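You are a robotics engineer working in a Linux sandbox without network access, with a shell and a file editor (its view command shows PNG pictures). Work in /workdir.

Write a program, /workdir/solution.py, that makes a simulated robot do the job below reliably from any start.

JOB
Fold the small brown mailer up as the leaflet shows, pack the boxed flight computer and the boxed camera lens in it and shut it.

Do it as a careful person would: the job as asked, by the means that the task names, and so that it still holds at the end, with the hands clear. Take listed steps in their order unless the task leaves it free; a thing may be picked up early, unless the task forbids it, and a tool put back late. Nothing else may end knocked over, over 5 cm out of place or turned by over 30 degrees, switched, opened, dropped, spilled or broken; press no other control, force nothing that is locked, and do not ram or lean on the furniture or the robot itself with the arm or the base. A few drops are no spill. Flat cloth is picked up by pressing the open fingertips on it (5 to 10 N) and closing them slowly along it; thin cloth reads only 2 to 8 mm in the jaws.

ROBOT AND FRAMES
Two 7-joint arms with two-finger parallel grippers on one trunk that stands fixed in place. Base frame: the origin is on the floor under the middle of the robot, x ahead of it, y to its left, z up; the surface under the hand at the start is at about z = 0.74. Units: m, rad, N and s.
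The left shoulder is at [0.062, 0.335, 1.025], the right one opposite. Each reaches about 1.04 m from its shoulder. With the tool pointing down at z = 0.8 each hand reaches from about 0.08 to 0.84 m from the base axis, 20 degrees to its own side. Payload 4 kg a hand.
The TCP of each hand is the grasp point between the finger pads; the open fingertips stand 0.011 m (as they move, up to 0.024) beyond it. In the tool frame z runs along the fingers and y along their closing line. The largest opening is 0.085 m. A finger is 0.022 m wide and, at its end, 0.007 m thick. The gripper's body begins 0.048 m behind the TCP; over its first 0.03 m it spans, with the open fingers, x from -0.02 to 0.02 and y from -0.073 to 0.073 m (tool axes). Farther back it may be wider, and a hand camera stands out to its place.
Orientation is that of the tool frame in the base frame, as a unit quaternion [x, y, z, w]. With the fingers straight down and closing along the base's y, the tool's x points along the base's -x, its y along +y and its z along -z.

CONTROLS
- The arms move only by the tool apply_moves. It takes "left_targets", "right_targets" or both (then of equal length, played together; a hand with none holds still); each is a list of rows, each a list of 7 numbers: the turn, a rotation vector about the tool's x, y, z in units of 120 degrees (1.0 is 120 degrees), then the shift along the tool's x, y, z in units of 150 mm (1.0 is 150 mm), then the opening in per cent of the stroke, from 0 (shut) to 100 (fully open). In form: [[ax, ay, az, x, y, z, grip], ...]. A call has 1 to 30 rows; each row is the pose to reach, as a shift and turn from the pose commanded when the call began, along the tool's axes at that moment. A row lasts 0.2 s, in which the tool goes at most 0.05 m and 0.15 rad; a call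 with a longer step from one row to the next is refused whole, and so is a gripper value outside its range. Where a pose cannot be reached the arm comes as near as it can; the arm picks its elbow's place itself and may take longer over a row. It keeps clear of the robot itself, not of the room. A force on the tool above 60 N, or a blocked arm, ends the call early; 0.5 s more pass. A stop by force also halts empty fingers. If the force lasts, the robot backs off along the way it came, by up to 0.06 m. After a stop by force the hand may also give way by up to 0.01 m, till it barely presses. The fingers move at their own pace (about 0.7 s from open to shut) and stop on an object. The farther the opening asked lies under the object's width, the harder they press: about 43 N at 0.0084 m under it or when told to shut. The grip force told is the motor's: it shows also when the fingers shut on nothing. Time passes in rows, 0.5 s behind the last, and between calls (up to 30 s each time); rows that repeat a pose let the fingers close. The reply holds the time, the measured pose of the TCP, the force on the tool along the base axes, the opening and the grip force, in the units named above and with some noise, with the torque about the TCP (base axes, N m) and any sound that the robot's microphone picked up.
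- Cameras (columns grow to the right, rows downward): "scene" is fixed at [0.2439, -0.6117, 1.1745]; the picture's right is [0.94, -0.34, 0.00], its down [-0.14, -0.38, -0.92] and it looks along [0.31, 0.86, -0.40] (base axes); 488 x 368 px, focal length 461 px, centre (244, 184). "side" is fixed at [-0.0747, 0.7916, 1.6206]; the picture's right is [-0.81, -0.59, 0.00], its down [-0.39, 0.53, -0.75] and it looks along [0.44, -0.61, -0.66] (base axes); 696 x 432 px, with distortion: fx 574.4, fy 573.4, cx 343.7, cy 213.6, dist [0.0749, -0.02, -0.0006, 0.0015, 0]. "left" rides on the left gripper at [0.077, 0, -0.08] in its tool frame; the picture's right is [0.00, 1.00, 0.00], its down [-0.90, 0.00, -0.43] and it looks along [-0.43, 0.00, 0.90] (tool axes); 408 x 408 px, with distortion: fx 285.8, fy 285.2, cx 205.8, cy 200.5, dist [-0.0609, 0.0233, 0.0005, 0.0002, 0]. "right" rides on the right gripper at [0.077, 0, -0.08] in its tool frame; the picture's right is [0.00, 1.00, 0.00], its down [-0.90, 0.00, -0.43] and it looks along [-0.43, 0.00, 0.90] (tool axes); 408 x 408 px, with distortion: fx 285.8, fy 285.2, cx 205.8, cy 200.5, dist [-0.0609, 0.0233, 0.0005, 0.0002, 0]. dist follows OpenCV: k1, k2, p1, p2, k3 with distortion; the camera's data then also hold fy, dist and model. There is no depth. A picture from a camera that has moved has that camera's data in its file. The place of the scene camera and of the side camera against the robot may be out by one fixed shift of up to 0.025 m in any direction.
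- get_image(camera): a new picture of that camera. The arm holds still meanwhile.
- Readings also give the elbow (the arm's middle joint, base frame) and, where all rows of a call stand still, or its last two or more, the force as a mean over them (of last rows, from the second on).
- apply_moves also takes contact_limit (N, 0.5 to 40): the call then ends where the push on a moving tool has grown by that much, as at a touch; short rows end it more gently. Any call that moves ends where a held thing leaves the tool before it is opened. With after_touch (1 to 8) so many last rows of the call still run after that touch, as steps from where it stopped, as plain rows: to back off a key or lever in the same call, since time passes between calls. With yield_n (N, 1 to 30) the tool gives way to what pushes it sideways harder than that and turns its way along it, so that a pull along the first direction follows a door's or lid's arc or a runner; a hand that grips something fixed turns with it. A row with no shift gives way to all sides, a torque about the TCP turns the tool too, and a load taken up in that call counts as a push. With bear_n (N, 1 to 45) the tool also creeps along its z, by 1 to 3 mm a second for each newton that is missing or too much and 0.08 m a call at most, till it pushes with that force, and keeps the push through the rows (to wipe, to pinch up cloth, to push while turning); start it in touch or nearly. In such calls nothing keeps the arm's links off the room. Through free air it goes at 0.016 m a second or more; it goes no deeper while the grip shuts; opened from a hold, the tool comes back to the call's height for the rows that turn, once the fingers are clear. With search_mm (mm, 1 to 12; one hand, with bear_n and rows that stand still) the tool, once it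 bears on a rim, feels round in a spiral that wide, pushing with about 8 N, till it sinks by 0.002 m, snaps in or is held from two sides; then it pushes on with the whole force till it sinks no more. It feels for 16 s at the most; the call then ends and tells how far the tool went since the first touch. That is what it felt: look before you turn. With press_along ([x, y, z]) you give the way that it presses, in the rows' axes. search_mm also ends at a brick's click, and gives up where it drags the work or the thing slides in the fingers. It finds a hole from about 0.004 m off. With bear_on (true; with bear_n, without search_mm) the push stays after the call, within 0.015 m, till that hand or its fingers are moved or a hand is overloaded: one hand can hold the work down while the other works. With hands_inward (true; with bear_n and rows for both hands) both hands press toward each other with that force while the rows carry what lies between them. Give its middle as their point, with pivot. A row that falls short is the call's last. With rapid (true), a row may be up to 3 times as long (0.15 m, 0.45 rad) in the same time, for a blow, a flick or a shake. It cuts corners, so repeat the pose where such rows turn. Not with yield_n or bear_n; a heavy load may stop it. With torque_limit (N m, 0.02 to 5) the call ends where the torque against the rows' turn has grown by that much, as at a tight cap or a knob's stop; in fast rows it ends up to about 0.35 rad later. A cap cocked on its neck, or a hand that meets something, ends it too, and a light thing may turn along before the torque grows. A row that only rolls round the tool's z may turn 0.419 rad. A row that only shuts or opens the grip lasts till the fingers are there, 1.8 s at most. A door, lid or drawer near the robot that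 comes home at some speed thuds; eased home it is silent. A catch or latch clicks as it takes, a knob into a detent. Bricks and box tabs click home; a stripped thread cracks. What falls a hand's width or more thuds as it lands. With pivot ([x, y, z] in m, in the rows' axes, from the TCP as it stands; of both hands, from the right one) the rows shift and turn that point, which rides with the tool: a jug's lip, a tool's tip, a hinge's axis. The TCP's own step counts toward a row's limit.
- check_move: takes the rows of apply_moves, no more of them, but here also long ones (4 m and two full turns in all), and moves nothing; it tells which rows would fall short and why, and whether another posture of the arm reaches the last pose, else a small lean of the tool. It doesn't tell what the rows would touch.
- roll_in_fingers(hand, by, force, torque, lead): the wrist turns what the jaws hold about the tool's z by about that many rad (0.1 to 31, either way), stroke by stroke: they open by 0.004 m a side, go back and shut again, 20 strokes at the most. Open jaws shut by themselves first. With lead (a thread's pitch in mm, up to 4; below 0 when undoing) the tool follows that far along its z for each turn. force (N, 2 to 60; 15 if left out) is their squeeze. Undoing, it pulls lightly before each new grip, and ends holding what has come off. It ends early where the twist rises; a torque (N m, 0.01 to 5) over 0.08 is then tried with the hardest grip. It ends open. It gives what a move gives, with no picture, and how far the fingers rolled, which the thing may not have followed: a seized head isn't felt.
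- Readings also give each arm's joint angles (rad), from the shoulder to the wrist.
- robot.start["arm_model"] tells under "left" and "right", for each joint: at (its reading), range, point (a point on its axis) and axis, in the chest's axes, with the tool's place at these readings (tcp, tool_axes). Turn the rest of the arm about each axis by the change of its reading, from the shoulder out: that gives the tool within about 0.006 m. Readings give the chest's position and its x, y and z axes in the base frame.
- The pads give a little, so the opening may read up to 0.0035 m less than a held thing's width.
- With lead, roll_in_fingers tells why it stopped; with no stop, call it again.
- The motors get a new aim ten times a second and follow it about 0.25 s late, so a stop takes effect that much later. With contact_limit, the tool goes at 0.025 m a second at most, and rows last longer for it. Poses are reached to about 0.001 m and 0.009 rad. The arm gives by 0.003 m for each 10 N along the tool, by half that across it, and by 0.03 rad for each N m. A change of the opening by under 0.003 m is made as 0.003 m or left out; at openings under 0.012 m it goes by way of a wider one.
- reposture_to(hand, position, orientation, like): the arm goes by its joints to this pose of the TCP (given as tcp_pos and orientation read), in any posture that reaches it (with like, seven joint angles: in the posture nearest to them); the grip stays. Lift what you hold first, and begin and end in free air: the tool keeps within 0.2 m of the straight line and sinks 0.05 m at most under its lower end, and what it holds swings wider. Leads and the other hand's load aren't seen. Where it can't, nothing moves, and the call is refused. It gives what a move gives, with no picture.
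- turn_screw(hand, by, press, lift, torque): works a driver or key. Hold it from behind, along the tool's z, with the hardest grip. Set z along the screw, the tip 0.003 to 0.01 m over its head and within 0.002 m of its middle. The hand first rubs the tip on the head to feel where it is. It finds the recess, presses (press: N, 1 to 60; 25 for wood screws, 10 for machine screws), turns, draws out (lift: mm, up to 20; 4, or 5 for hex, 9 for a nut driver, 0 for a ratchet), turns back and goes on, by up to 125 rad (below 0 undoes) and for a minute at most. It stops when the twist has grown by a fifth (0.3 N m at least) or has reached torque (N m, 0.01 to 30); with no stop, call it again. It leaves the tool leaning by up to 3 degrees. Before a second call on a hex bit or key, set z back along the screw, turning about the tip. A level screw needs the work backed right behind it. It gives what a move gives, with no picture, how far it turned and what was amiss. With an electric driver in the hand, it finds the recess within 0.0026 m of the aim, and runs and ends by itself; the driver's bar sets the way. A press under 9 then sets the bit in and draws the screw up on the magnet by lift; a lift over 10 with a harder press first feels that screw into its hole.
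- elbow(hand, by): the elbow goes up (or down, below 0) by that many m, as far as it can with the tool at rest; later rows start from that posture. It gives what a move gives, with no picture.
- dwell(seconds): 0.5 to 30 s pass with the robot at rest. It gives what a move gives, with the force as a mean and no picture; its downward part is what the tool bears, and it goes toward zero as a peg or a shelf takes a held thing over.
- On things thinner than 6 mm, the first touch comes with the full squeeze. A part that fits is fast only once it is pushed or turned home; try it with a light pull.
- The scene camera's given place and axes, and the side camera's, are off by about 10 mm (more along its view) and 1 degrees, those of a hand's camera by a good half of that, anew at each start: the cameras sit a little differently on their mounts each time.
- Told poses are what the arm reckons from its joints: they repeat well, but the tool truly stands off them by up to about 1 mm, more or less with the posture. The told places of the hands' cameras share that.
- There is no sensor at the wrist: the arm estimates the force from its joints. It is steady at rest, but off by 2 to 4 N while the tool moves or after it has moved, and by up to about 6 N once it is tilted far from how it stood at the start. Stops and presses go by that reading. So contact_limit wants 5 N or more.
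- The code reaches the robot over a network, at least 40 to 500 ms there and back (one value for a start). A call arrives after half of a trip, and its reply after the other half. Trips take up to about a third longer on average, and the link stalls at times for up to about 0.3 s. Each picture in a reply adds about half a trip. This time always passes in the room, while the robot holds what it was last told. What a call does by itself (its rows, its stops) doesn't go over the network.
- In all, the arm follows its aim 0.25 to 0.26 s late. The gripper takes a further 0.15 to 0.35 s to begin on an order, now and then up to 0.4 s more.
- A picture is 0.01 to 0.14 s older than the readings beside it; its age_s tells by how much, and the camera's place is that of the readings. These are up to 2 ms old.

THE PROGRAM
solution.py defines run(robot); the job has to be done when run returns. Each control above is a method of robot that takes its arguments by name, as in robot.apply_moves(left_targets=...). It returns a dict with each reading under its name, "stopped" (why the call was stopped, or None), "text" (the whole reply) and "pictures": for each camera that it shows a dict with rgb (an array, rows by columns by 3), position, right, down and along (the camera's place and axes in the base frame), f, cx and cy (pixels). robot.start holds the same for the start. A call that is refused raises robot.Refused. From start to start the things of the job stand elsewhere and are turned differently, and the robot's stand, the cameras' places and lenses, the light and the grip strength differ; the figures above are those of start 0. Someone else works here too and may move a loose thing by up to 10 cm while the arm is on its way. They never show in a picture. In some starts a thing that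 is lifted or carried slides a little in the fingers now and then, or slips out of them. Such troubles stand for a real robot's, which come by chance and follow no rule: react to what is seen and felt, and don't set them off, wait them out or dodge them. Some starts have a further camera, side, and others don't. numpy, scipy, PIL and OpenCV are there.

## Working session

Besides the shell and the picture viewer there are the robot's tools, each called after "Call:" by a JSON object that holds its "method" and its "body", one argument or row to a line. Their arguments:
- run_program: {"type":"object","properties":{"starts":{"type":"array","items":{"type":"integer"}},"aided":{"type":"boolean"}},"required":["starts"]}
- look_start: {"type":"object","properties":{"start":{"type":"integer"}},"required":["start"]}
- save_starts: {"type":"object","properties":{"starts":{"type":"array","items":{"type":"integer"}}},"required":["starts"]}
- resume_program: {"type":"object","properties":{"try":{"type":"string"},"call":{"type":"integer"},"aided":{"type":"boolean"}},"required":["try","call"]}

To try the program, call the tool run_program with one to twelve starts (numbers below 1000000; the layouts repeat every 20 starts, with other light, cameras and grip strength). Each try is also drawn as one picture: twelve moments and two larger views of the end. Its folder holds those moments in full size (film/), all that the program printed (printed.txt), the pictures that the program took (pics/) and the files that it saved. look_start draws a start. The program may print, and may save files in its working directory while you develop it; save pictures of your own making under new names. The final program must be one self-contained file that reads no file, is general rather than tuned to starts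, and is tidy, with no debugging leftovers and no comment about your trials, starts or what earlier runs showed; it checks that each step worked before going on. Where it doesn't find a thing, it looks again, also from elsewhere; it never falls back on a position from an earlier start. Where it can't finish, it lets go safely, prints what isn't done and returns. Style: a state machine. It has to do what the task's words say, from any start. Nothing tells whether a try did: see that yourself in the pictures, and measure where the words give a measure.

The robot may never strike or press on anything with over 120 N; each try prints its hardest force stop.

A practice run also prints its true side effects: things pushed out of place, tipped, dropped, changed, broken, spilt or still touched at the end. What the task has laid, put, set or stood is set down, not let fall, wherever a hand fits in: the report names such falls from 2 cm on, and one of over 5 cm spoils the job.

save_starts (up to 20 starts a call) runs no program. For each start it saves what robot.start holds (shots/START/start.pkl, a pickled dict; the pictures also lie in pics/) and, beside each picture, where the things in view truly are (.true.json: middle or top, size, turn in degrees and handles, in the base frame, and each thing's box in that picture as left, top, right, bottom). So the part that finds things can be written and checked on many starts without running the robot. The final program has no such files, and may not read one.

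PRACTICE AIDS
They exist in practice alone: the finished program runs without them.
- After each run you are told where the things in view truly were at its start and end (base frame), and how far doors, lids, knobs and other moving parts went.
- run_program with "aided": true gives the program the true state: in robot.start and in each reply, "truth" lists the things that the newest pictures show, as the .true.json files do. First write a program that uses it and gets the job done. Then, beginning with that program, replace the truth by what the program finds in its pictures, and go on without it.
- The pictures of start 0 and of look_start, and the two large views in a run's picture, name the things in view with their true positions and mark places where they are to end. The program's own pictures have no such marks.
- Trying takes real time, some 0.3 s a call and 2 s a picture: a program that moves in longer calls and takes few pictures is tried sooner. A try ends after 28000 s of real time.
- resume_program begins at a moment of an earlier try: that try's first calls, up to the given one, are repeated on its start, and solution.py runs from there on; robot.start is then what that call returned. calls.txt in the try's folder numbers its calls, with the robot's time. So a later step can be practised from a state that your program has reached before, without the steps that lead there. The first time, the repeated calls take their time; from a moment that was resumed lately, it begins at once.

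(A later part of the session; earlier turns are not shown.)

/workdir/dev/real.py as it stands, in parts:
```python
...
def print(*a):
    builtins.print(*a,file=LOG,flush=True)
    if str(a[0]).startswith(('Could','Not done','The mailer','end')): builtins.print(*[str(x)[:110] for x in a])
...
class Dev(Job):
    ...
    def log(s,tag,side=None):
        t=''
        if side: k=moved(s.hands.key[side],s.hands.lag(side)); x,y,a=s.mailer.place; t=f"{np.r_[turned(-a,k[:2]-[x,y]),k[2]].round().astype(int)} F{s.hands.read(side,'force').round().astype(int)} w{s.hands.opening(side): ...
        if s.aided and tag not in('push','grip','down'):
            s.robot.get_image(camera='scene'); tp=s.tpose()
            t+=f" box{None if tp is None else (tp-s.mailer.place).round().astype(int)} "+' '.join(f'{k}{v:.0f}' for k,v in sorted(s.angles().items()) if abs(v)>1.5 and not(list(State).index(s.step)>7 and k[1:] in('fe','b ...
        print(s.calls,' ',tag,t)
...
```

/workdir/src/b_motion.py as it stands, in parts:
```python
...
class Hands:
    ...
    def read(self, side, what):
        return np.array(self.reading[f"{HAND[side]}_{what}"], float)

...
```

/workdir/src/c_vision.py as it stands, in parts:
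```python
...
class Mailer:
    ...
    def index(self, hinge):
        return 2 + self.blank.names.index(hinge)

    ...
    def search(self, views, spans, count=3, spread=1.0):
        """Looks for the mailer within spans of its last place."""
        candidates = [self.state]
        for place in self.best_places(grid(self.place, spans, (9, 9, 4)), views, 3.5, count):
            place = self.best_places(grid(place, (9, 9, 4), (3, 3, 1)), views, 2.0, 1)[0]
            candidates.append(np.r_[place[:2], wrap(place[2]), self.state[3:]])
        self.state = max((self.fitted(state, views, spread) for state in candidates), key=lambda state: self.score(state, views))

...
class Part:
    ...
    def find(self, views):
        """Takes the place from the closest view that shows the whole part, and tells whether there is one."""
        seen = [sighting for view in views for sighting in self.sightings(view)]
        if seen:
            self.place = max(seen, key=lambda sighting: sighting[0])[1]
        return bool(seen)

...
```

```bash
cd /workdir; cat /tmp/t1; for s in 0 1 14 17 8 18; do echo "## $s"; sed -n '/== RIGHT_EARS/,/Could not roll/p' runs/044_start$s/log.txt | grep -vE 'shut(20|28|32|36)|  ear |push|^==' | sed -E 's/ l(be|fe|iw|ow|wt)-?[0-9]+//g' | cut -c1-170; done
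```

```text
.018,2 flat rms[0.88, 1.29, 0.24] max[2.  2.8 0.6] half rms[0.86, 0.89, 0.37] max[1.5 1.7 0.7] box rms[1.1, 1.24, 0.47] max[3.7 2.2 1.2]
.04,2 flat rms[1.04, 1.26, 0.25] max[3.  2.8 0.6] half rms[0.85, 0.81, 0.42] max[1.2 1.8 1. ] box rms[1.08, 1.24, 0.49] max[3.3 2.5 1.3]
.08,2 flat rms[1.26, 1.26, 0.32] max[3.8 3.3 0.9] half rms[0.92, 1.3, 0.49] max[2.1 3.5 1.3] box rms[1.28, 1.49, 0.58] max[3.5 3.6 1.9]
.16,2 flat rms[1.23, 1.29, 0.35] max[3.1 3.5 0.8] half rms[1.29, 2.32, 0.63] max[3.  6.3 1.8] box rms[1.45, 2.37, 0.46] max[4.  6.8 1.3]
.018,1 flat rms[0.96, 1.33, 0.23] max[2.2 2.8 0.6] half rms[0.98, 1.0, 0.35] max[1.8 1.8 0.7] box rms[1.08, 1.39, 0.49] max[3.5 3.6 1.2]
.04,1 flat rms[1.04, 1.32, 0.26] max[2.8 2.5 0.7] half rms[1.03, 1.03, 0.43] max[1.6 1.8 0.9] box rms[1.07, 1.46, 0.49] max[3.4 3.3 1.3]
.08,1 flat rms[1.14, 1.35, 0.28] max[2.9 2.9 0.8] half rms[1.16, 1.33, 0.49] max[2.1 3.4 1.2] box rms[1.21, 1.61, 0.58] max[3.2 3.5 1.9]
.16,1 flat rms[1.22, 1.43, 0.37] max[2.5 3.4 0.8] half rms[1.31, 1.97, 0.61] max[2.8 5.3 1.6] box rms[1.42, 2.32, 0.5] max[3.6 6.  1.4]
.04,0 flat rms[1.09, 1.54, 0.24] max[2.4 3.7 0.5] half rms[1.1, 1.43, 0.42] max[2.  2.4 0.8] box rms[1.05, 1.67, 0.5] max[3.2 4.2 1.3]
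.08,0 flat rms[1.12, 1.61, 0.29] max[2.7 4.1 0.8] half rms[1.29, 1.46, 0.53] max[2.1 3.1 1.3] box rms[1.15, 1.8, 0.58] max[3.  4.2 1.8]
## 0
327 look [475  -1   1] err [-0.1  1.8 -0.7] q0.61   fw87/89 bw87/89 rfe88/92 rbe89/91
336   crank30 [   0 -180   35] F[-1 -4 -1] w85 oF[ 1  2 27] box[0 0 0] rbe91 rfe92 riw49 row3 rwt12
340 look [475  -1   1] err [ 0.2  0.5 -0.2] q0.54   riw24/22
346   crank0 [  -1 -183   14] F[ 0 -2 -1] w85 oF[ 0  2 23] box[ 1 -2  1] bw89 rbe94 rfe94 riw47 row2 rwt10
350 look [476  -6   2] err [-0.2 -1.8 -0.4] q0.39   rfe84/92 riw35/23
355   rise [  -1 -103   73] F[-1 -2 -3] w0 oF[ 0  1 23] box[0 2 0] rbe91 rfe92 riw26 row79 rwt3
359   in [ 27 -78  40] F[-13  -5  26] w36 oF[ 5  2 26] box[3 4 2] rbe91 rfe92 riw119 row90 rwt16
362   shut [ 29 -78  39] F[-9 -4 25] w36 oF[ 6  2 26] box[4 4 2] rbe91 rfe92 riw128 row90 rwt11
385   shut40 [ 33 -78  38] F[-1 -5 38] w36 oF[-1  2 23] box[2 4 1] rbe90 rfe90 riw139 row90 rwt8
Could not roll over the right wall: the side wall did not click home.
## 1
322 look [475  -3   1] err [-2.  -2.2  0. ] q0.48   fw87/89 bw87/89 rfe93/95 rbe86/84
331   crank30 [   0 -180   39] F[-1 -4  0] w85 oF[ 1  3 25] box[3 5 0] rbe84 rfe94 riw46 rwt12
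335 look [477  -3   1] err [-0.3 -4.   0.3] q0.41   riw2/19
341   crank0 [   0 -194   16] F[-3 -6  3] w85 oF[-1  1 25] box[1 3 0] bw89 rbe84 rfe94 riw37 rwt7
345 look [477  -4   1] err [-0.4 -4.3 -0. ] q0.39   riw37/20
350   rise [  -1 -106   73] F[-2 -2  0] w0 oF[ 0  2 22] box[1 7 0] rbe84 rfe94 riw87 row40 rwt11
354   in [ 30 -84  26] F[-4  1 -1] w15 oF[ 0  1 22] box[1 5 0] rbe84 rfe94 riw154 row11 rwt12
357   shut [ 29 -81  26] F[-1  2 -1] w3 oF[ 1  0 26] box[ 0  4 -1] rbe89 rfe94 riw150 row11 rwt10
380   shut40 [ 33 -81  10] F[-8 -1 47] w3 oF[ 3  0 25] box[0 3 0] bw89 rbe91 rfe89 riw154 row2 rwt22
Could not roll over the right wall: the side wall did not click home.
## 14
351 look [474  -2   2] err [-2.   2.7  0.5] q0.58   fw90/89 bw87/89 t38/31 rfe89/90 rbe90/90
361   crank30 [   2 -171   31] F[ 1 -5  4] w85 oF[ 1  6 20] box[3 3 1] rbe95 rfe96 riw54 row3 rw2 rwt12
365 look [474  -1   3] err [-1.6 -0.   0.8] q0.47   riw26/26
370   rise [  -1 -109   72] F[1 2 2] w0 oF[ 3 -1 23] box[ 3 -4  0] rbe90 rfe90 riw28 row77 rwt3
374   in [ 28 -83  40] F[-14  -1  32] w35 oF[ 3  2 28] box[ 6 -1  1] rbe90 rfe90 riw88 row89 rwt24
377   shut [ 30 -84  39] F[-8 -1 26] w36 oF[ 5  2 29] box[ 6 -1  1] rbe90 rfe90 riw123 row88 rwt17
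400   shut40 [ 33 -83  38] F[-2  0 38] w36 oF[-1  2 22] box[ 5 -1  1] rbe89 rfe89 riw134 row89 rwt11
Could not roll over the right wall: the side wall did not click home.
## 17
345 look [473  -2   3] err [-2.3  1.8  0. ] q0.59   fw90/89 bw87/89 t38/32 rfe94/95 rbe86/88
356   crank45 [   0 -160   32] F[ 1 -2  0] w85 oF[-3  3 23] box[2 0 0] rbe111 rfe116 riw65 row6 rwt11
360 look [474  -2   4] err [-1.3  0.9  1.3] q0.57   riw31/31
365   rise [  -4 -108   72] F[ 3 -2 -1] w0 oF[ 0  1 26] box[ 2 -2 -1] rbe88 rfe95 riw36 row77 rwt4
369   in [ 25 -82  40] F[-9 -2 27] w36 oF[ 0  1 24] box[ 4 -1  1] rbe89 rfe95 riw124 row90 rwt10
372   shut [ 27 -82  39] F[-10  -3  29] w36 oF[ 4  3 23] box[5 0 1] rbe89 rfe95 riw130 row89 rwt7
395   shut40 [ 31 -82  39] F[-2 -3 38] w36 oF[ 0  2 27] box[ 3 -1  0] rbe89 rfe94 riw132 row89 rwt9
Could not roll over the right wall: the side wall did not click home.
## 8
329 look [476  -5   2] err [-2.3  2.  -0.5] q0.61   fw87/89 bw87/89 t38/32 rfe90/93 rbe84/86
339   crank30 [   0 -183   40] F[-2 -2  2] w85 oF[-1  6 23] box[2 2 0] rbe86 rfe93 riw47 rwt12
343 look [477  -5   2] err [-1.1 -0.8  0.5] q0.52   riw24/20
350   crank0 [  -3 -193   16] F[ 0 -4  0] w85 oF[ 2  2 25] box[1 0 0] bw89 rbe86 rfe93 riw40 rwt8
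354 look [477  -6   2] err [-0.5 -1.5  0.2] q0.53   riw25/20
361   crank0 [  -3 -189   15] F[ 0 -2  0] w85 oF[ 0  4 24] box[1 1 0] bw89 rbe86 rfe93 riw42 rwt9
365 look [477  -7   2] err [-0.6 -0.8 -0.1] q0.54   riw24/20
371   crank0 [  -3 -190   15] F[-1 -4  2] w85 oF[ 2  1 26] box[2 1 0] bw89 rbe86 rfe93 riw41 rwt9
375 look [478  -7   2] err [-0.1 -1.   0.2] q0.53   riw25/20
Could not roll over the right wall: the right inner wall stays flat.
## 18
346 look [473   4   2] err [-1.3  4.4 -0.2] q0.58   fw87/89 bw87/89/90 rfe87/93 rbe88/92
355   crank30 [   0 -183   37] F[0 0 0] w85 oF[ 0  3 22] box[ 1 -1  0] rbe92 rfe93 riw46 row4 rwt12
359 look [473   4   2] err [-1.   1.7 -0.2] q0.53  /90 riw14/21
366   crank0 [   0 -184   14] F[ 0 -1  2] w85 oF[-1  2 27] box[ 1 -3  1] bw89 rbe92 rfe94 riw46 rwt12
370 look [473   2   2] err [-0.5  1.1 -0.5] q0.51  /90 riw17/22
376   crank0 [   0 -174   14] F[ 0 -1  5] w86 oF[-2  1 24] box[ 2 -2  1] bw89 rbe101 rfe106 riw60 row-2 rwt10
380 look [474   0   2] err [ 0.3 -0.4 -0.4] q0.45  /90 rfe84/93 riw35/28
385   rise [  -1 -103   73] F[ 2 -1  2] w0 oF[ 0  0 24] box[1 0 0] rbe92 rfe93 riw31 row80 rwt3
    388 right short 7 15 clock: 925.8
left_tcp_pos: [0.4836, 0.0872, 0.772]
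left_orientation: [-0.026, 0.937, 0.006, 0.349]
left_force: [-1.8, 2.6, 25.8]
left_still pressing with: 25
left_moment: [0.07, 0.31, 0.45]
left_grip_
Could not roll over the right wall: the right hand was held up (out of reach).
```

```bash
cd /workdir; python3 - <<'E'
import re,glob
for side,nx in(('LEFT','RIGHT_EARS'),('RIGHT','PACK_COMPUTER')):
  k=side[0].lower()
  for s in (0,1,2,3,5,8,9,14,17,18):
    t=open(f'runs/044_start{s}/log.txt').read(); i=t.index(f'== {side}_WALL'); j=t.find(f'== {nx}',i); o=[]
    for l in t[i:j].split('\n'):
        g=lambda n:(re.search(rf' {k}{n}(-?\d+)',l) or [0,'0'])[1]
        b=re.search(r'box\[(.*?)\]',l); p=re.search(r'\[(.*?)\] F\[(.*?)\]',l)
        if l.startswith('== '+side): o.append('|')
        elif ' push' in l: o.append('push'+','.join(p[1].split()[1:])+'F'+p[2].split()[1])
        elif re.search(r' (crank\d+|rise|in) ',l): o.append(f"{l.split()[1]}({g('iw')},{g('wt')},{g('ow')})v{b and b[1].split()[1]}")
        elif ' look' in l and f'{k}iw' in l and '/' in l: o.append(re.search(rf'{k}iw(\S+)',l)[1])
        elif 'click' in l and 'heard' in l: o.append('CLICK')
    print(k,s,' '.join(o)[:420])
E
```

```text
l 0 | push214,0F12 crank60(80,6,0)v1 41/39 rise(60,7,70)v1 in(124,47,90)v1 CLICK
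l 1 | push214,-1F12 crank60(76,8,2)v1 43/39 rise(63,7,68)v-1 in(126,45,90)v0 CLICK
l 2 | push213,-1F12 crank60(80,8,0)v-1 43/41 rise(73,8,61)v0 in(126,44,90)v1 CLICK
l 3 | push212,0F13 crank60(75,8,3)v0 39/38 rise(62,8,67)v0 in(126,44,90)v0 CLICK
l 5 | push215,1F12 crank60(78,4,0)v2 42/38 rise(57,7,71)v1 in(125,45,90)v1 CLICK
l 8 | push214,-1F12 crank60(81,7,0)v1 41/40 rise(64,8,66)v2 stopped(0,0,0)vNone in(127,43,90)v3 CLICK
l 9 | push211,-1F12 crank60(86,6,0)v-2 44/43 rise(80,9,53)v-1 stopped(0,0,0)vNone in(125,48,90)v0 CLICK
l 14 | push213,0F12 crank60(83,6,0)v0 42/41 rise(72,8,61)v0 in(126,45,90)v1 stopped(0,0,0)vNone CLICK
l 17 | push213,-1F12 crank60(82,6,0)v0 42/40 rise(65,8,66)v0 in(125,46,90)v1 CLICK
l 18 | push212,0F13 crank60(81,6,0)v-2 43/40 rise(68,8,63)v1 in(125,46,90)v1 CLICK
r 0 | push-216,0F-11 crank30(49,12,3)v0 24/22 push-207,2F-10 crank0(47,10,2)v-2 35/23 rise(26,3,79)v2 in(119,16,90)v4 stopped(0,0,0)vNone 36/84 | 37/84 rise(92,8,50)v-3 in(128,42,90)v0 CLICK
r 1 | push-211,0F-11 crank30(46,12,0)v5 2/19 push-205,2F-9 crank0(37,7,0)v3 37/20 rise(87,11,40)v7 in(154,12,11)v5 stopped(0,0,0)vNone 44/93 | rise(93,12,10)v-1 in(92,8,7)v-1 52/86 | rise(93,10,9)v-1 in(92,8,6)v-1 58/86 | rise(93,9,10)v-1 in(92,7,7)v-1 stopped(0,0,0)vNone done:(0,0,0)vNone
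r 2 | push-214,0F-11 crank60(82,3,0)v2 42/40 rise(60,6,70)v-1 in(127,42,90)v-1 CLICK
r 3 | push-215,0F-11 crank60(76,6,0)v0 41/39 rise(57,6,72)v-1 in(127,43,90)v0 CLICK
r 5 | push-214,0F-10 crank60(79,3,0)v1 40/39 rise(59,7,70)v-1 in(128,42,90)v-1 CLICK
r 8 | push-213,0F-11 crank30(47,12,0)v2 24/20 push-207,2F-11 crank0(40,8,0)v0 25/20 push-205,2F-9 crank0(42,9,0)v1 24/20 push-205,2F-9 crank0(41,9,0)v1 25/20 | push-206,1F-9 crank0(38,6,0)v1 29/20 rise(51,0,10)v1 in(50,0,7)v2 stopped(0,0,0)vNone 32/50 | rise(70,6,70)v-3 in(125,47,90)v-2 CLICK
r 9 | push-215,0F-10 crank60(86,4,0)v1 42/42 rise(61,6,70)v-4 in(128,42,90)v-3 CLICK
r 14 | push-211,-1F-9 crank30(54,12,3)v3 26/26 rise(28,3,77)v-4 in(88,24,89)v-1 stopped(0,0,0)vNone 26/83 | 26/83 rise(86,10,48)v-1 in(127,44,90)v0 stopped(0,0,0)vNone CLICK
r 17 | push-215,0F-11 crank45(65,11,6)v0 31/31 rise(36,4,77)v-2 in(124,10,90)v-1 stopped(0,0,0)vNone 29/80 | rise(91,2,57)v-1 in(127,43,90)v0 CLICK
r 18 | push-217,0F-12 crank30(46,12,4)v-1 14/21 push-208,2F-12 crank0(46,12,0)v-3 17/22 push-206,3F-10 crank0(60,10,-2)v-2 35/28 rise(31,3,80)v0 | rise(49,4,77)v-3 in(127,42,90)v-1 CLICK
```

```bash
cd /workdir; wc -l src/*.py dev/*.py; cat mk.sh; cat src/a_head.py
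```

```text
    70 src/a_head.py
   281 src/b_motion.py
   351 src/c_vision.py
   574 src/d_skills.py
   124 src/e_job.py
     1 dev/armmodel.py
     7 dev/ed.py
    19 dev/exp1.py
    29 dev/exp2.py
    31 dev/exp3.py
    27 dev/exp4.py
    28 dev/exp5.py
    43 dev/exp6.py
    34 dev/exp7.py
    32 dev/exp8.py
    18 dev/geo.py
    74 dev/harness.py
     8 dev/hp.py
    59 dev/lib0.py
    94 dev/lib1.py
    17 dev/lk.py
   178 dev/mock.py
    23 dev/ortho.py
    22 dev/reach.py
    71 dev/real.py
    20 dev/regress.py
    15 dev/show.py
    63 dev/stub.py
    17 dev/survey_exp.py
    22 dev/tune.py
    25 dev/vis.py
  2377 total
#!/bin/bash
# mk.sh dev [STOP_STATE] [stage.json]  |  mk.sh final
cd /workdir; S="src/a_head.py src/b_motion.py src/c_vision.py src/d_skills.py src/e_job.py"
if [ "$1" = final ]; then cat $S | grep -v '# dev$' | python3 -c "import sys,re; print(re.sub(r'\n{4,}','\n\n\n',sys.stdin.read()),end='')" > solution.py
else cat $S dev/armmodel.py dev/real.py > solution.py; echo "STOP='$2'" >> solution.py
 if [ -n "$3" ]; then echo "RESUME=json.loads('''$(cat $3)''')" >> solution.py; else echo "RESUME=None" >> solution.py; fi
fi; python3 -m py_compile solution.py
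"""Folds the mailer, packs the two boxed parts in it and shuts it.

Lengths are in mm and angles in degrees unless noted; heights count from the table top.
The mailer's frame has its origin in the middle of the floor panel, u toward the lid and v to
the left.  Motions are written for the left hand and mirrored for the right one.
"""
from enum import Enum

import cv2
import numpy as np
from scipy.optimize import least_squares
from scipy.spatial.distance import cdist
from scipy.spatial.transform import Rotation

LEFT, RIGHT = 1, -1
HAND = {LEFT: "left", RIGHT: "right"}
TABLE_Z = 740.0
STROKE = 85.0
PARK = (430.0, 310.0, 270.0)
OVER_TABLE, OVER_LID = 100.0, 230.0
WORK_AREA = (430.0, 0.0)
CAMERA_AT = (77.0, 0.0, -80.0)
CAMERA_AIM = (-0.3, 0.0, 0.954)
EDGE_CONTRAST = 0.018
EDGE_SHADOW = 2.0
PART_HEIGHT = 17.0
SLIDING_POINTS = (((0, 185), (0, -185)), ((168, 92), (-76, -98)), ((165, 0), (-80, 0)), ((168, -92), (-76, 98)))
SET_TIME = 8.0
ATTEMPTS = 4


class StepFailed(Exception):
    """A step did not have the effect that it should have."""


def sin(degrees):
    return np.sin(np.radians(degrees))


def cos(degrees):
    return np.cos(np.radians(degrees))


def wrap(degrees, period=360.0):
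    return (degrees + period / 2) % period - period / 2


def turned(degrees, xy):
    """The plane vector(s) xy turned counter-clockwise."""
    return np.asarray(xy, float) @ np.array([[cos(degrees), sin(degrees)], [-sin(degrees), cos(degrees)]])


def rotation(vector_degrees):
    return cv2.Rodrigues(np.radians(np.asarray(vector_degrees, float)))[0]


def rotation_vector(matrix):
    return Rotation.from_matrix(matrix).as_rotvec()


def grid(centre, spans, steps):
    """The points of a regular grid, one to a row."""
    lines = [c + step * np.arange(-(span // step), span // step + 1) for c, span, step in zip(centre, spans, steps)]
    return np.stack(np.meshgrid(*lines), -1).reshape(-1, len(lines))


def grown(mask, pixels):
    return cv2.dilate(np.uint8(mask), np.ones((2 * pixels + 1,) * 2, np.uint8)) > 0
```

```bash
cd /workdir; cat src/b_motion.py
```

```text
# ---------------------------------------------------------------- arms and hands
#
# A "key" is a hand pose as nine numbers: x, y, z of a chosen point at the fingertips; the
# compass bearing of the hand's camera; the wrist's lean toward x and toward y; the opening;
# and the place of that chosen point along the tool's x and y.

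def fingertip_reach(opening):
    """How far the fingertips stand beyond the TCP."""
    return np.sqrt(57.5 ** 2 - (opening / 2 - 5.7) ** 2) - 33.2


def tool_pose(key):
    """TCP position (m) and tool axes of a key."""
    x, y, z, bearing, lean_x, lean_y, opening, at_x, at_y = key
    upright = np.array([[cos(bearing), sin(bearing), 0], [sin(bearing), -cos(bearing), 0], [0, 0, -1]])
    axes = rotation([-lean_y, lean_x, 0]) @ upright
    return ([x, y, z + TABLE_Z] - axes @ [at_x, at_y, fingertip_reach(opening)]) / 1000, axes


def key_of(side, tip, axes, opening):
    """The key of a hand whose fingertips are centred on tip."""
    wrist = -axes[:, 2]
    lean = wrist[:2] / max(np.linalg.norm(wrist[:2]), 1e-9) * np.degrees(np.arccos(np.clip(wrist[2], -1, 1)))
    camera = rotation([lean[1], -lean[0], 0]) @ axes[:, 0]
    bearing = wrap(np.degrees(np.arctan2(camera[1], camera[0])) + 40 * side) - 40 * side
    return np.array([*tip, bearing, *lean, opening, 0, 0])


def watching(side, tip, bearing, target):
    """The key of an open hand at tip, leaning so that its camera has the target in sight."""
    key = np.array([*tip, bearing, 0, 0, STROKE, 0, 0], float)
    for _ in range(8):
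        position, axes = tool_pose(key)
        sight = np.array(target) + (0, 0, TABLE_Z) - 1000 * position - axes @ CAMERA_AT
        turn = np.degrees(np.cross(axes @ CAMERA_AIM, sight / np.linalg.norm(sight)))
        key[4:6] = key_of(side, tip, rotation(turn) @ axes, STROKE)[4:6]
    return key


def moved(key, shift=(0, 0, 0), opening=None):
    key = key.copy()
    key[:3] += shift
    if opening is not None:
        key[6] = opening
    return key


def referred(key, at):
    """The same pose, told by another point at the fingertips."""
    return np.array([*key[:3] + tool_pose(key)[1][:, :2] @ (at - key[7:]), *key[3:7], *at])


def raised(key, height):
    return moved(key, (0, 0, max(0.0, height - key[2])))


def parked(side, key):
    return np.array([PARK[0], side * PARK[1], PARK[2], side * max(side * key[3], -160), *key[4:6] / 2, *key[6:]])


def subdivided(start, keys, step, turn=0.12):
    """Keys from start on, no farther apart than step (mm) and turn (rad)."""
    out = []
    for key in keys:
        start = referred(start, key[7:])
        (p0, r0), (p1, r1) = tool_pose(start), tool_pose(key)
        swing = np.radians(np.linalg.norm(key[3:6] - start[3:6]))
        way = max(1000 * np.linalg.norm(p1 - p0), np.linalg.norm(key[:3] - start[:3]))
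        n = int(max(1, np.ceil(way / step - 1e-6), np.ceil(swing / turn)))
        out += [start + (key - start) * i / n for i in range(1, n + 1)]
        start = key
    return out


class Arm:
    """Kinematics of one arm, used to pick postures that keep its joints off their ends."""

    def __init__(self, model, chest, side):
        self.side = side
        self.at = np.array(model["at"])
        self.axes = np.array(model["axis"]) / np.linalg.norm(model["axis"], axis=1)[:, None]
        self.points = np.array(model["point"]) + chest
        self.low, self.high = np.array(model["range"]).T
        self.tcp = np.array(model["tcp"]) + chest
        self.tool = Rotation.from_matrix(np.array(model["tool_axes"]).T).as_matrix()

    def forward(self, q):
        """TCP, tool axes, joint points and joint axes for a batch of postures."""
        frame, origin = np.tile(np.eye(3), (len(q), 1, 1)), np.zeros((len(q), 3))
        points, axes = [], []
        for axis, point, angle in zip(self.axes, self.points, (q - self.at).T[:, :, None, None]):
            points.append(frame @ point + origin)
            axes.append(frame @ axis)
            k = np.cross(np.eye(3), axis)
            frame = frame @ (np.eye(3) + np.sin(angle) * k + (1 - np.cos(angle)) * k @ k)
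            origin = points[-1] - frame @ point
        return frame @ self.tcp + origin, frame @ self.tool, np.stack(points, 1), np.stack(axes, 1)

    def reach(self, q, key, rounds):
        """The postures q moved to the key by the least joint motion, and how awkward each is."""
        position, orientation = tool_pose(key)
        for _ in range(rounds):
            tcp, tool, points, axes = self.forward(q)
            miss = np.hstack([position - tcp, 0.3 * rotation_vector(orientation @ tool.transpose(0, 2, 1))])
            jacobian = np.concatenate([np.cross(axes, tcp[:, None] - points), 0.3 * axes], 2)
            normal = jacobian.transpose(0, 2, 1) @ jacobian + 1e-4 * np.eye(6)
            step = (jacobian @ np.linalg.solve(normal, miss[..., None]))[..., 0]
            q = np.clip(q + step / np.maximum(1, abs(step).max(1, keepdims=True) / 0.5), self.low, self.high)
        room = np.minimum(q - self.low, self.high - q)
        elbow = points[:, 3]
        cost = (np.exp(-room / 0.15).sum(1) * 3 + np.exp(-(q[:, 5] / 0.3) ** 2) + 0.1 * q[:, 2] ** 2
                + 8 * np.maximum(0, 0.17 - self.side * elbow[:, 1]) + 8 * np.maximum(0, 1.15 - elbow[:, 2]))
        return q, cost + 300 * np.maximum(0, np.linalg.norm(miss, axis=1) - 0.003)

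    def follow(self, q, start, keys):
        """How awkward it gets to follow the keys from each of the postures q."""
        costs = []
        for key in subdivided(start, [start, *keys], 50, 0.2):
            q, cost = self.reach(q, key, 3)
            costs.append(cost)
        return 0.7 * np.max(costs, 0) + 0.3 * np.mean(costs, 0)

    def postures(self, keys):
        """Postures at the first key, led by the one from which the others are followed most easily."""
        seeds = np.array([[0.5, 0.5, swivel, 1.7, roll, bend, spin] for swivel in (-0.9, -0.45, 0, 0.45, 0.9)
                          for roll in (-2.2, -1, 0, 1, 2.2) for bend in (-1.1, 1.1) for spin in (-1.8, 0, 1.8)])
        q = self.reach(seeds, keys[0], 20)[0]
        costs = self.follow(q, keys[0], keys[1:])
        return q[costs.argsort()], np.sort(costs)


class Hands:
    """Moves the hands through keys and keeps track of what they were last told."""

    def __init__(self, robot):
        self.robot = robot
        self.reading = robot.start
        chest = np.array(robot.start["chest position"])
        self.arm = {side: Arm(robot.start["arm_model"][name], chest, side) for side, name in HAND.items()}
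        self.key = {side: self.measured_key(side) for side in HAND}
        self.aim = {side: self.pose(side) for side in HAND}
        self.clear_z = OVER_TABLE
        self.clicks = 0
        self.carrying = False

    def read(self, side, what):
        return np.array(self.reading[f"{HAND[side]}_{what}"], float)

    def opening(self, side):
        return 1000 * float(self.read(side, "grip_width"))

    def pose(self, side):
        return self.read(side, "tcp_pos"), Rotation.from_quat(self.read(side, "orientation")).as_matrix()

    def measured_key(self, side):
        position, axes = self.pose(side)
        opening = np.clip(self.opening(side), 0, STROKE)
        return key_of(side, 1000 * position + axes[:, 2] * fingertip_reach(opening) - [0, 0, TABLE_Z], axes, opening)

    def lag(self, side):
        """Where the hand is, less where it was sent."""
        return 1000 * (self.read(side, "tcp_pos") - tool_pose(self.key[side])[0])

    def settle(self, side):
        """Takes the hand's measured place for the commanded one; exact when it bears no load."""
        self.key[side] = moved(self.key[side], self.lag(side))
        self.aim[side] = self.read(side, "tcp_pos"), self.aim[side][1]

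    def reckon_anew(self, side):
        """Starts afresh from the hand's measured pose."""
        self.key[side], self.aim[side] = self.measured_key(side), self.pose(side)

    def rows(self, side, keys):
        p0, r0 = self.aim[side]
        return [[*rotation_vector(r0.T @ r) / np.radians(120), *r0.T @ (p - p0) / 0.15, 100 * key[6] / STROKE]
                for key, (p, r) in zip(keys, map(tool_pose, keys))]

    def call(self, plan, **options):
        """One call with the keys that the plan gives for each hand; tells how many of them are left."""
        self.reading = self.robot.apply_moves(**{HAND[side] + "_targets": self.rows(side, keys) for side, keys in plan.items()},
                                              **options)
        self.clicks += "click" in self.reading["text"]
        whole = not self.reading["stopped"] and "out of reach" not in self.reading["text"]
        for side, keys in plan.items():
            if whole:
                self.key[side], self.aim[side], left = keys[-1], tool_pose(keys[-1]), 0
            else:
                p0, r0 = self.aim[side] = self.pose(side)
                nearest = int(np.argmin([np.linalg.norm(p - p0) + 0.1 * np.linalg.norm(r - r0) for p, r in map(tool_pose, keys)]))
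                self.key[side], left = keys[nearest], len(keys) - nearest
                self.settle(side)
        return left

    def send(self, side, keys, **options):
        """Plays up to 30 keys, and takes them up again where the fingers have merely lost touch."""
        for _ in range(12):
            left = self.call({side: keys}, **options)
            stopped = self.reading["stopped"]
            if left and not stopped: self.note(side, 'short', left, len(keys), self.reading["text"][:200])  # dev
            if "contact_limit" in options if stopped else left <= 1:
                return
            if self.carrying or "left the tool" not in str(stopped):
                break
            keys = keys[-left:]
        raise StepFailed(f"the {HAND[side]} hand was held up ({stopped or 'out of reach'})")

    def move(self, side, *keys, step=40.0):
        """Goes through the keys, by at most step mm in each row."""
        self.play(side, subdivided(self.key[side], keys, step))

    def play(self, side, rows):
        for first in range(0, len(rows), 30):
            self.send(side, rows[first:first + 30])

    def shift(self, side, shift, step=40.0):
        self.move(side, moved(self.key[side], shift), step=step)

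    def set_opening(self, side, opening):
        self.send(side, [moved(self.key[side], opening=opening)] * 2)

    def wait(self, seconds):
        self.reading = self.robot.dwell(seconds=seconds)

    def touch(self, side, shift, force=6):
        """Moves by shift at most, and tells whether it stopped at something."""
        self.send(side, subdivided(self.key[side], [moved(self.key[side], shift)], 3)[:30], contact_limit=force)
        return bool(self.reading["stopped"])

    def bear(self, side, force, direction, rows=None, stay=False):
        """Pushes in a direction of the base frame, standing still or going through rows."""
        along = tool_pose(self.key[side])[1].T @ direction
        self.send(side, rows or [self.key[side]] * 4, bear_n=force, press_along=list(along), **({"bear_on": True} if stay else {}))
        self.settle(side)

    def park(self, side):
        """Takes the hand up and over to its own side, as near as its present posture allows."""
        here = self.key[side]
        rows = subdivided(here, [raised(here, self.clear_z), parked(side, here)], 40)
        if self.call({side: rows[:30]}):
            self.reckon_anew(side)

    def reposture(self, side, key, postures):
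        """Goes by the joints to the key, in the first of the postures that the arm can get into."""
        position, axes = tool_pose(key)
        for posture in postures:
            try:
                self.reading = self.robot.reposture_to(hand=HAND[side], position=list(position), like=list(posture),
                                                       orientation=list(Rotation.from_matrix(axes).as_quat()))
            except self.robot.Refused:
                self.note(side, 'refused', posture.round(1))  # dev
                continue
            self.key[side], self.aim[side] = key, (position, axes)
            return
        raise StepFailed(f"the {HAND[side]} arm found no way into its posture")

    def approach(self, side, keys, slack=0.4):
        """Travels to the first key, arriving in a posture that suits all of them to within slack."""
        arm, here = self.arm[side], self.key[side]
        way = [raised(keys[0], self.clear_z), *keys]
        home = parked(side, keys[0])
        lead = [raised(here, self.clear_z)]
        if abs(home[3] - here[3]) > 30:
            lead += [parked(side, here), home]
        as_it_is = arm.follow(self.read(side, "joint angles")[None], here, [*lead, *way])[0]
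        if as_it_is > slack:
            postures, costs = arm.postures([home, *way])
            if min(costs[0], as_it_is) > 1.6: self.note(side, 'awkward', round(costs[0], 2), round(as_it_is, 2))  # dev
            if as_it_is > costs[0] + slack:
                self.park(side)
                self.reposture(side, moved(home, opening=here[6]), postures[costs < costs[0] + 1][:6])
                lead = []
        self.move(side, *lead, *way[:2])
        askew = np.linalg.norm(rotation_vector(self.pose(side)[1].T @ self.aim[side][1])) > 0.02
        if askew or np.linalg.norm(self.lag(side)) > 0.8:
            if askew or np.linalg.norm(self.lag(side)) > 2.5: self.note(side, 'lag', askew, self.lag(side).round(1))  # dev
            self.aim[side] = self.pose(side) if askew else (self.pose(side)[0], self.aim[side][1])
            self.move(side, keys[0])

    def note(self, *what): pass  # dev
```

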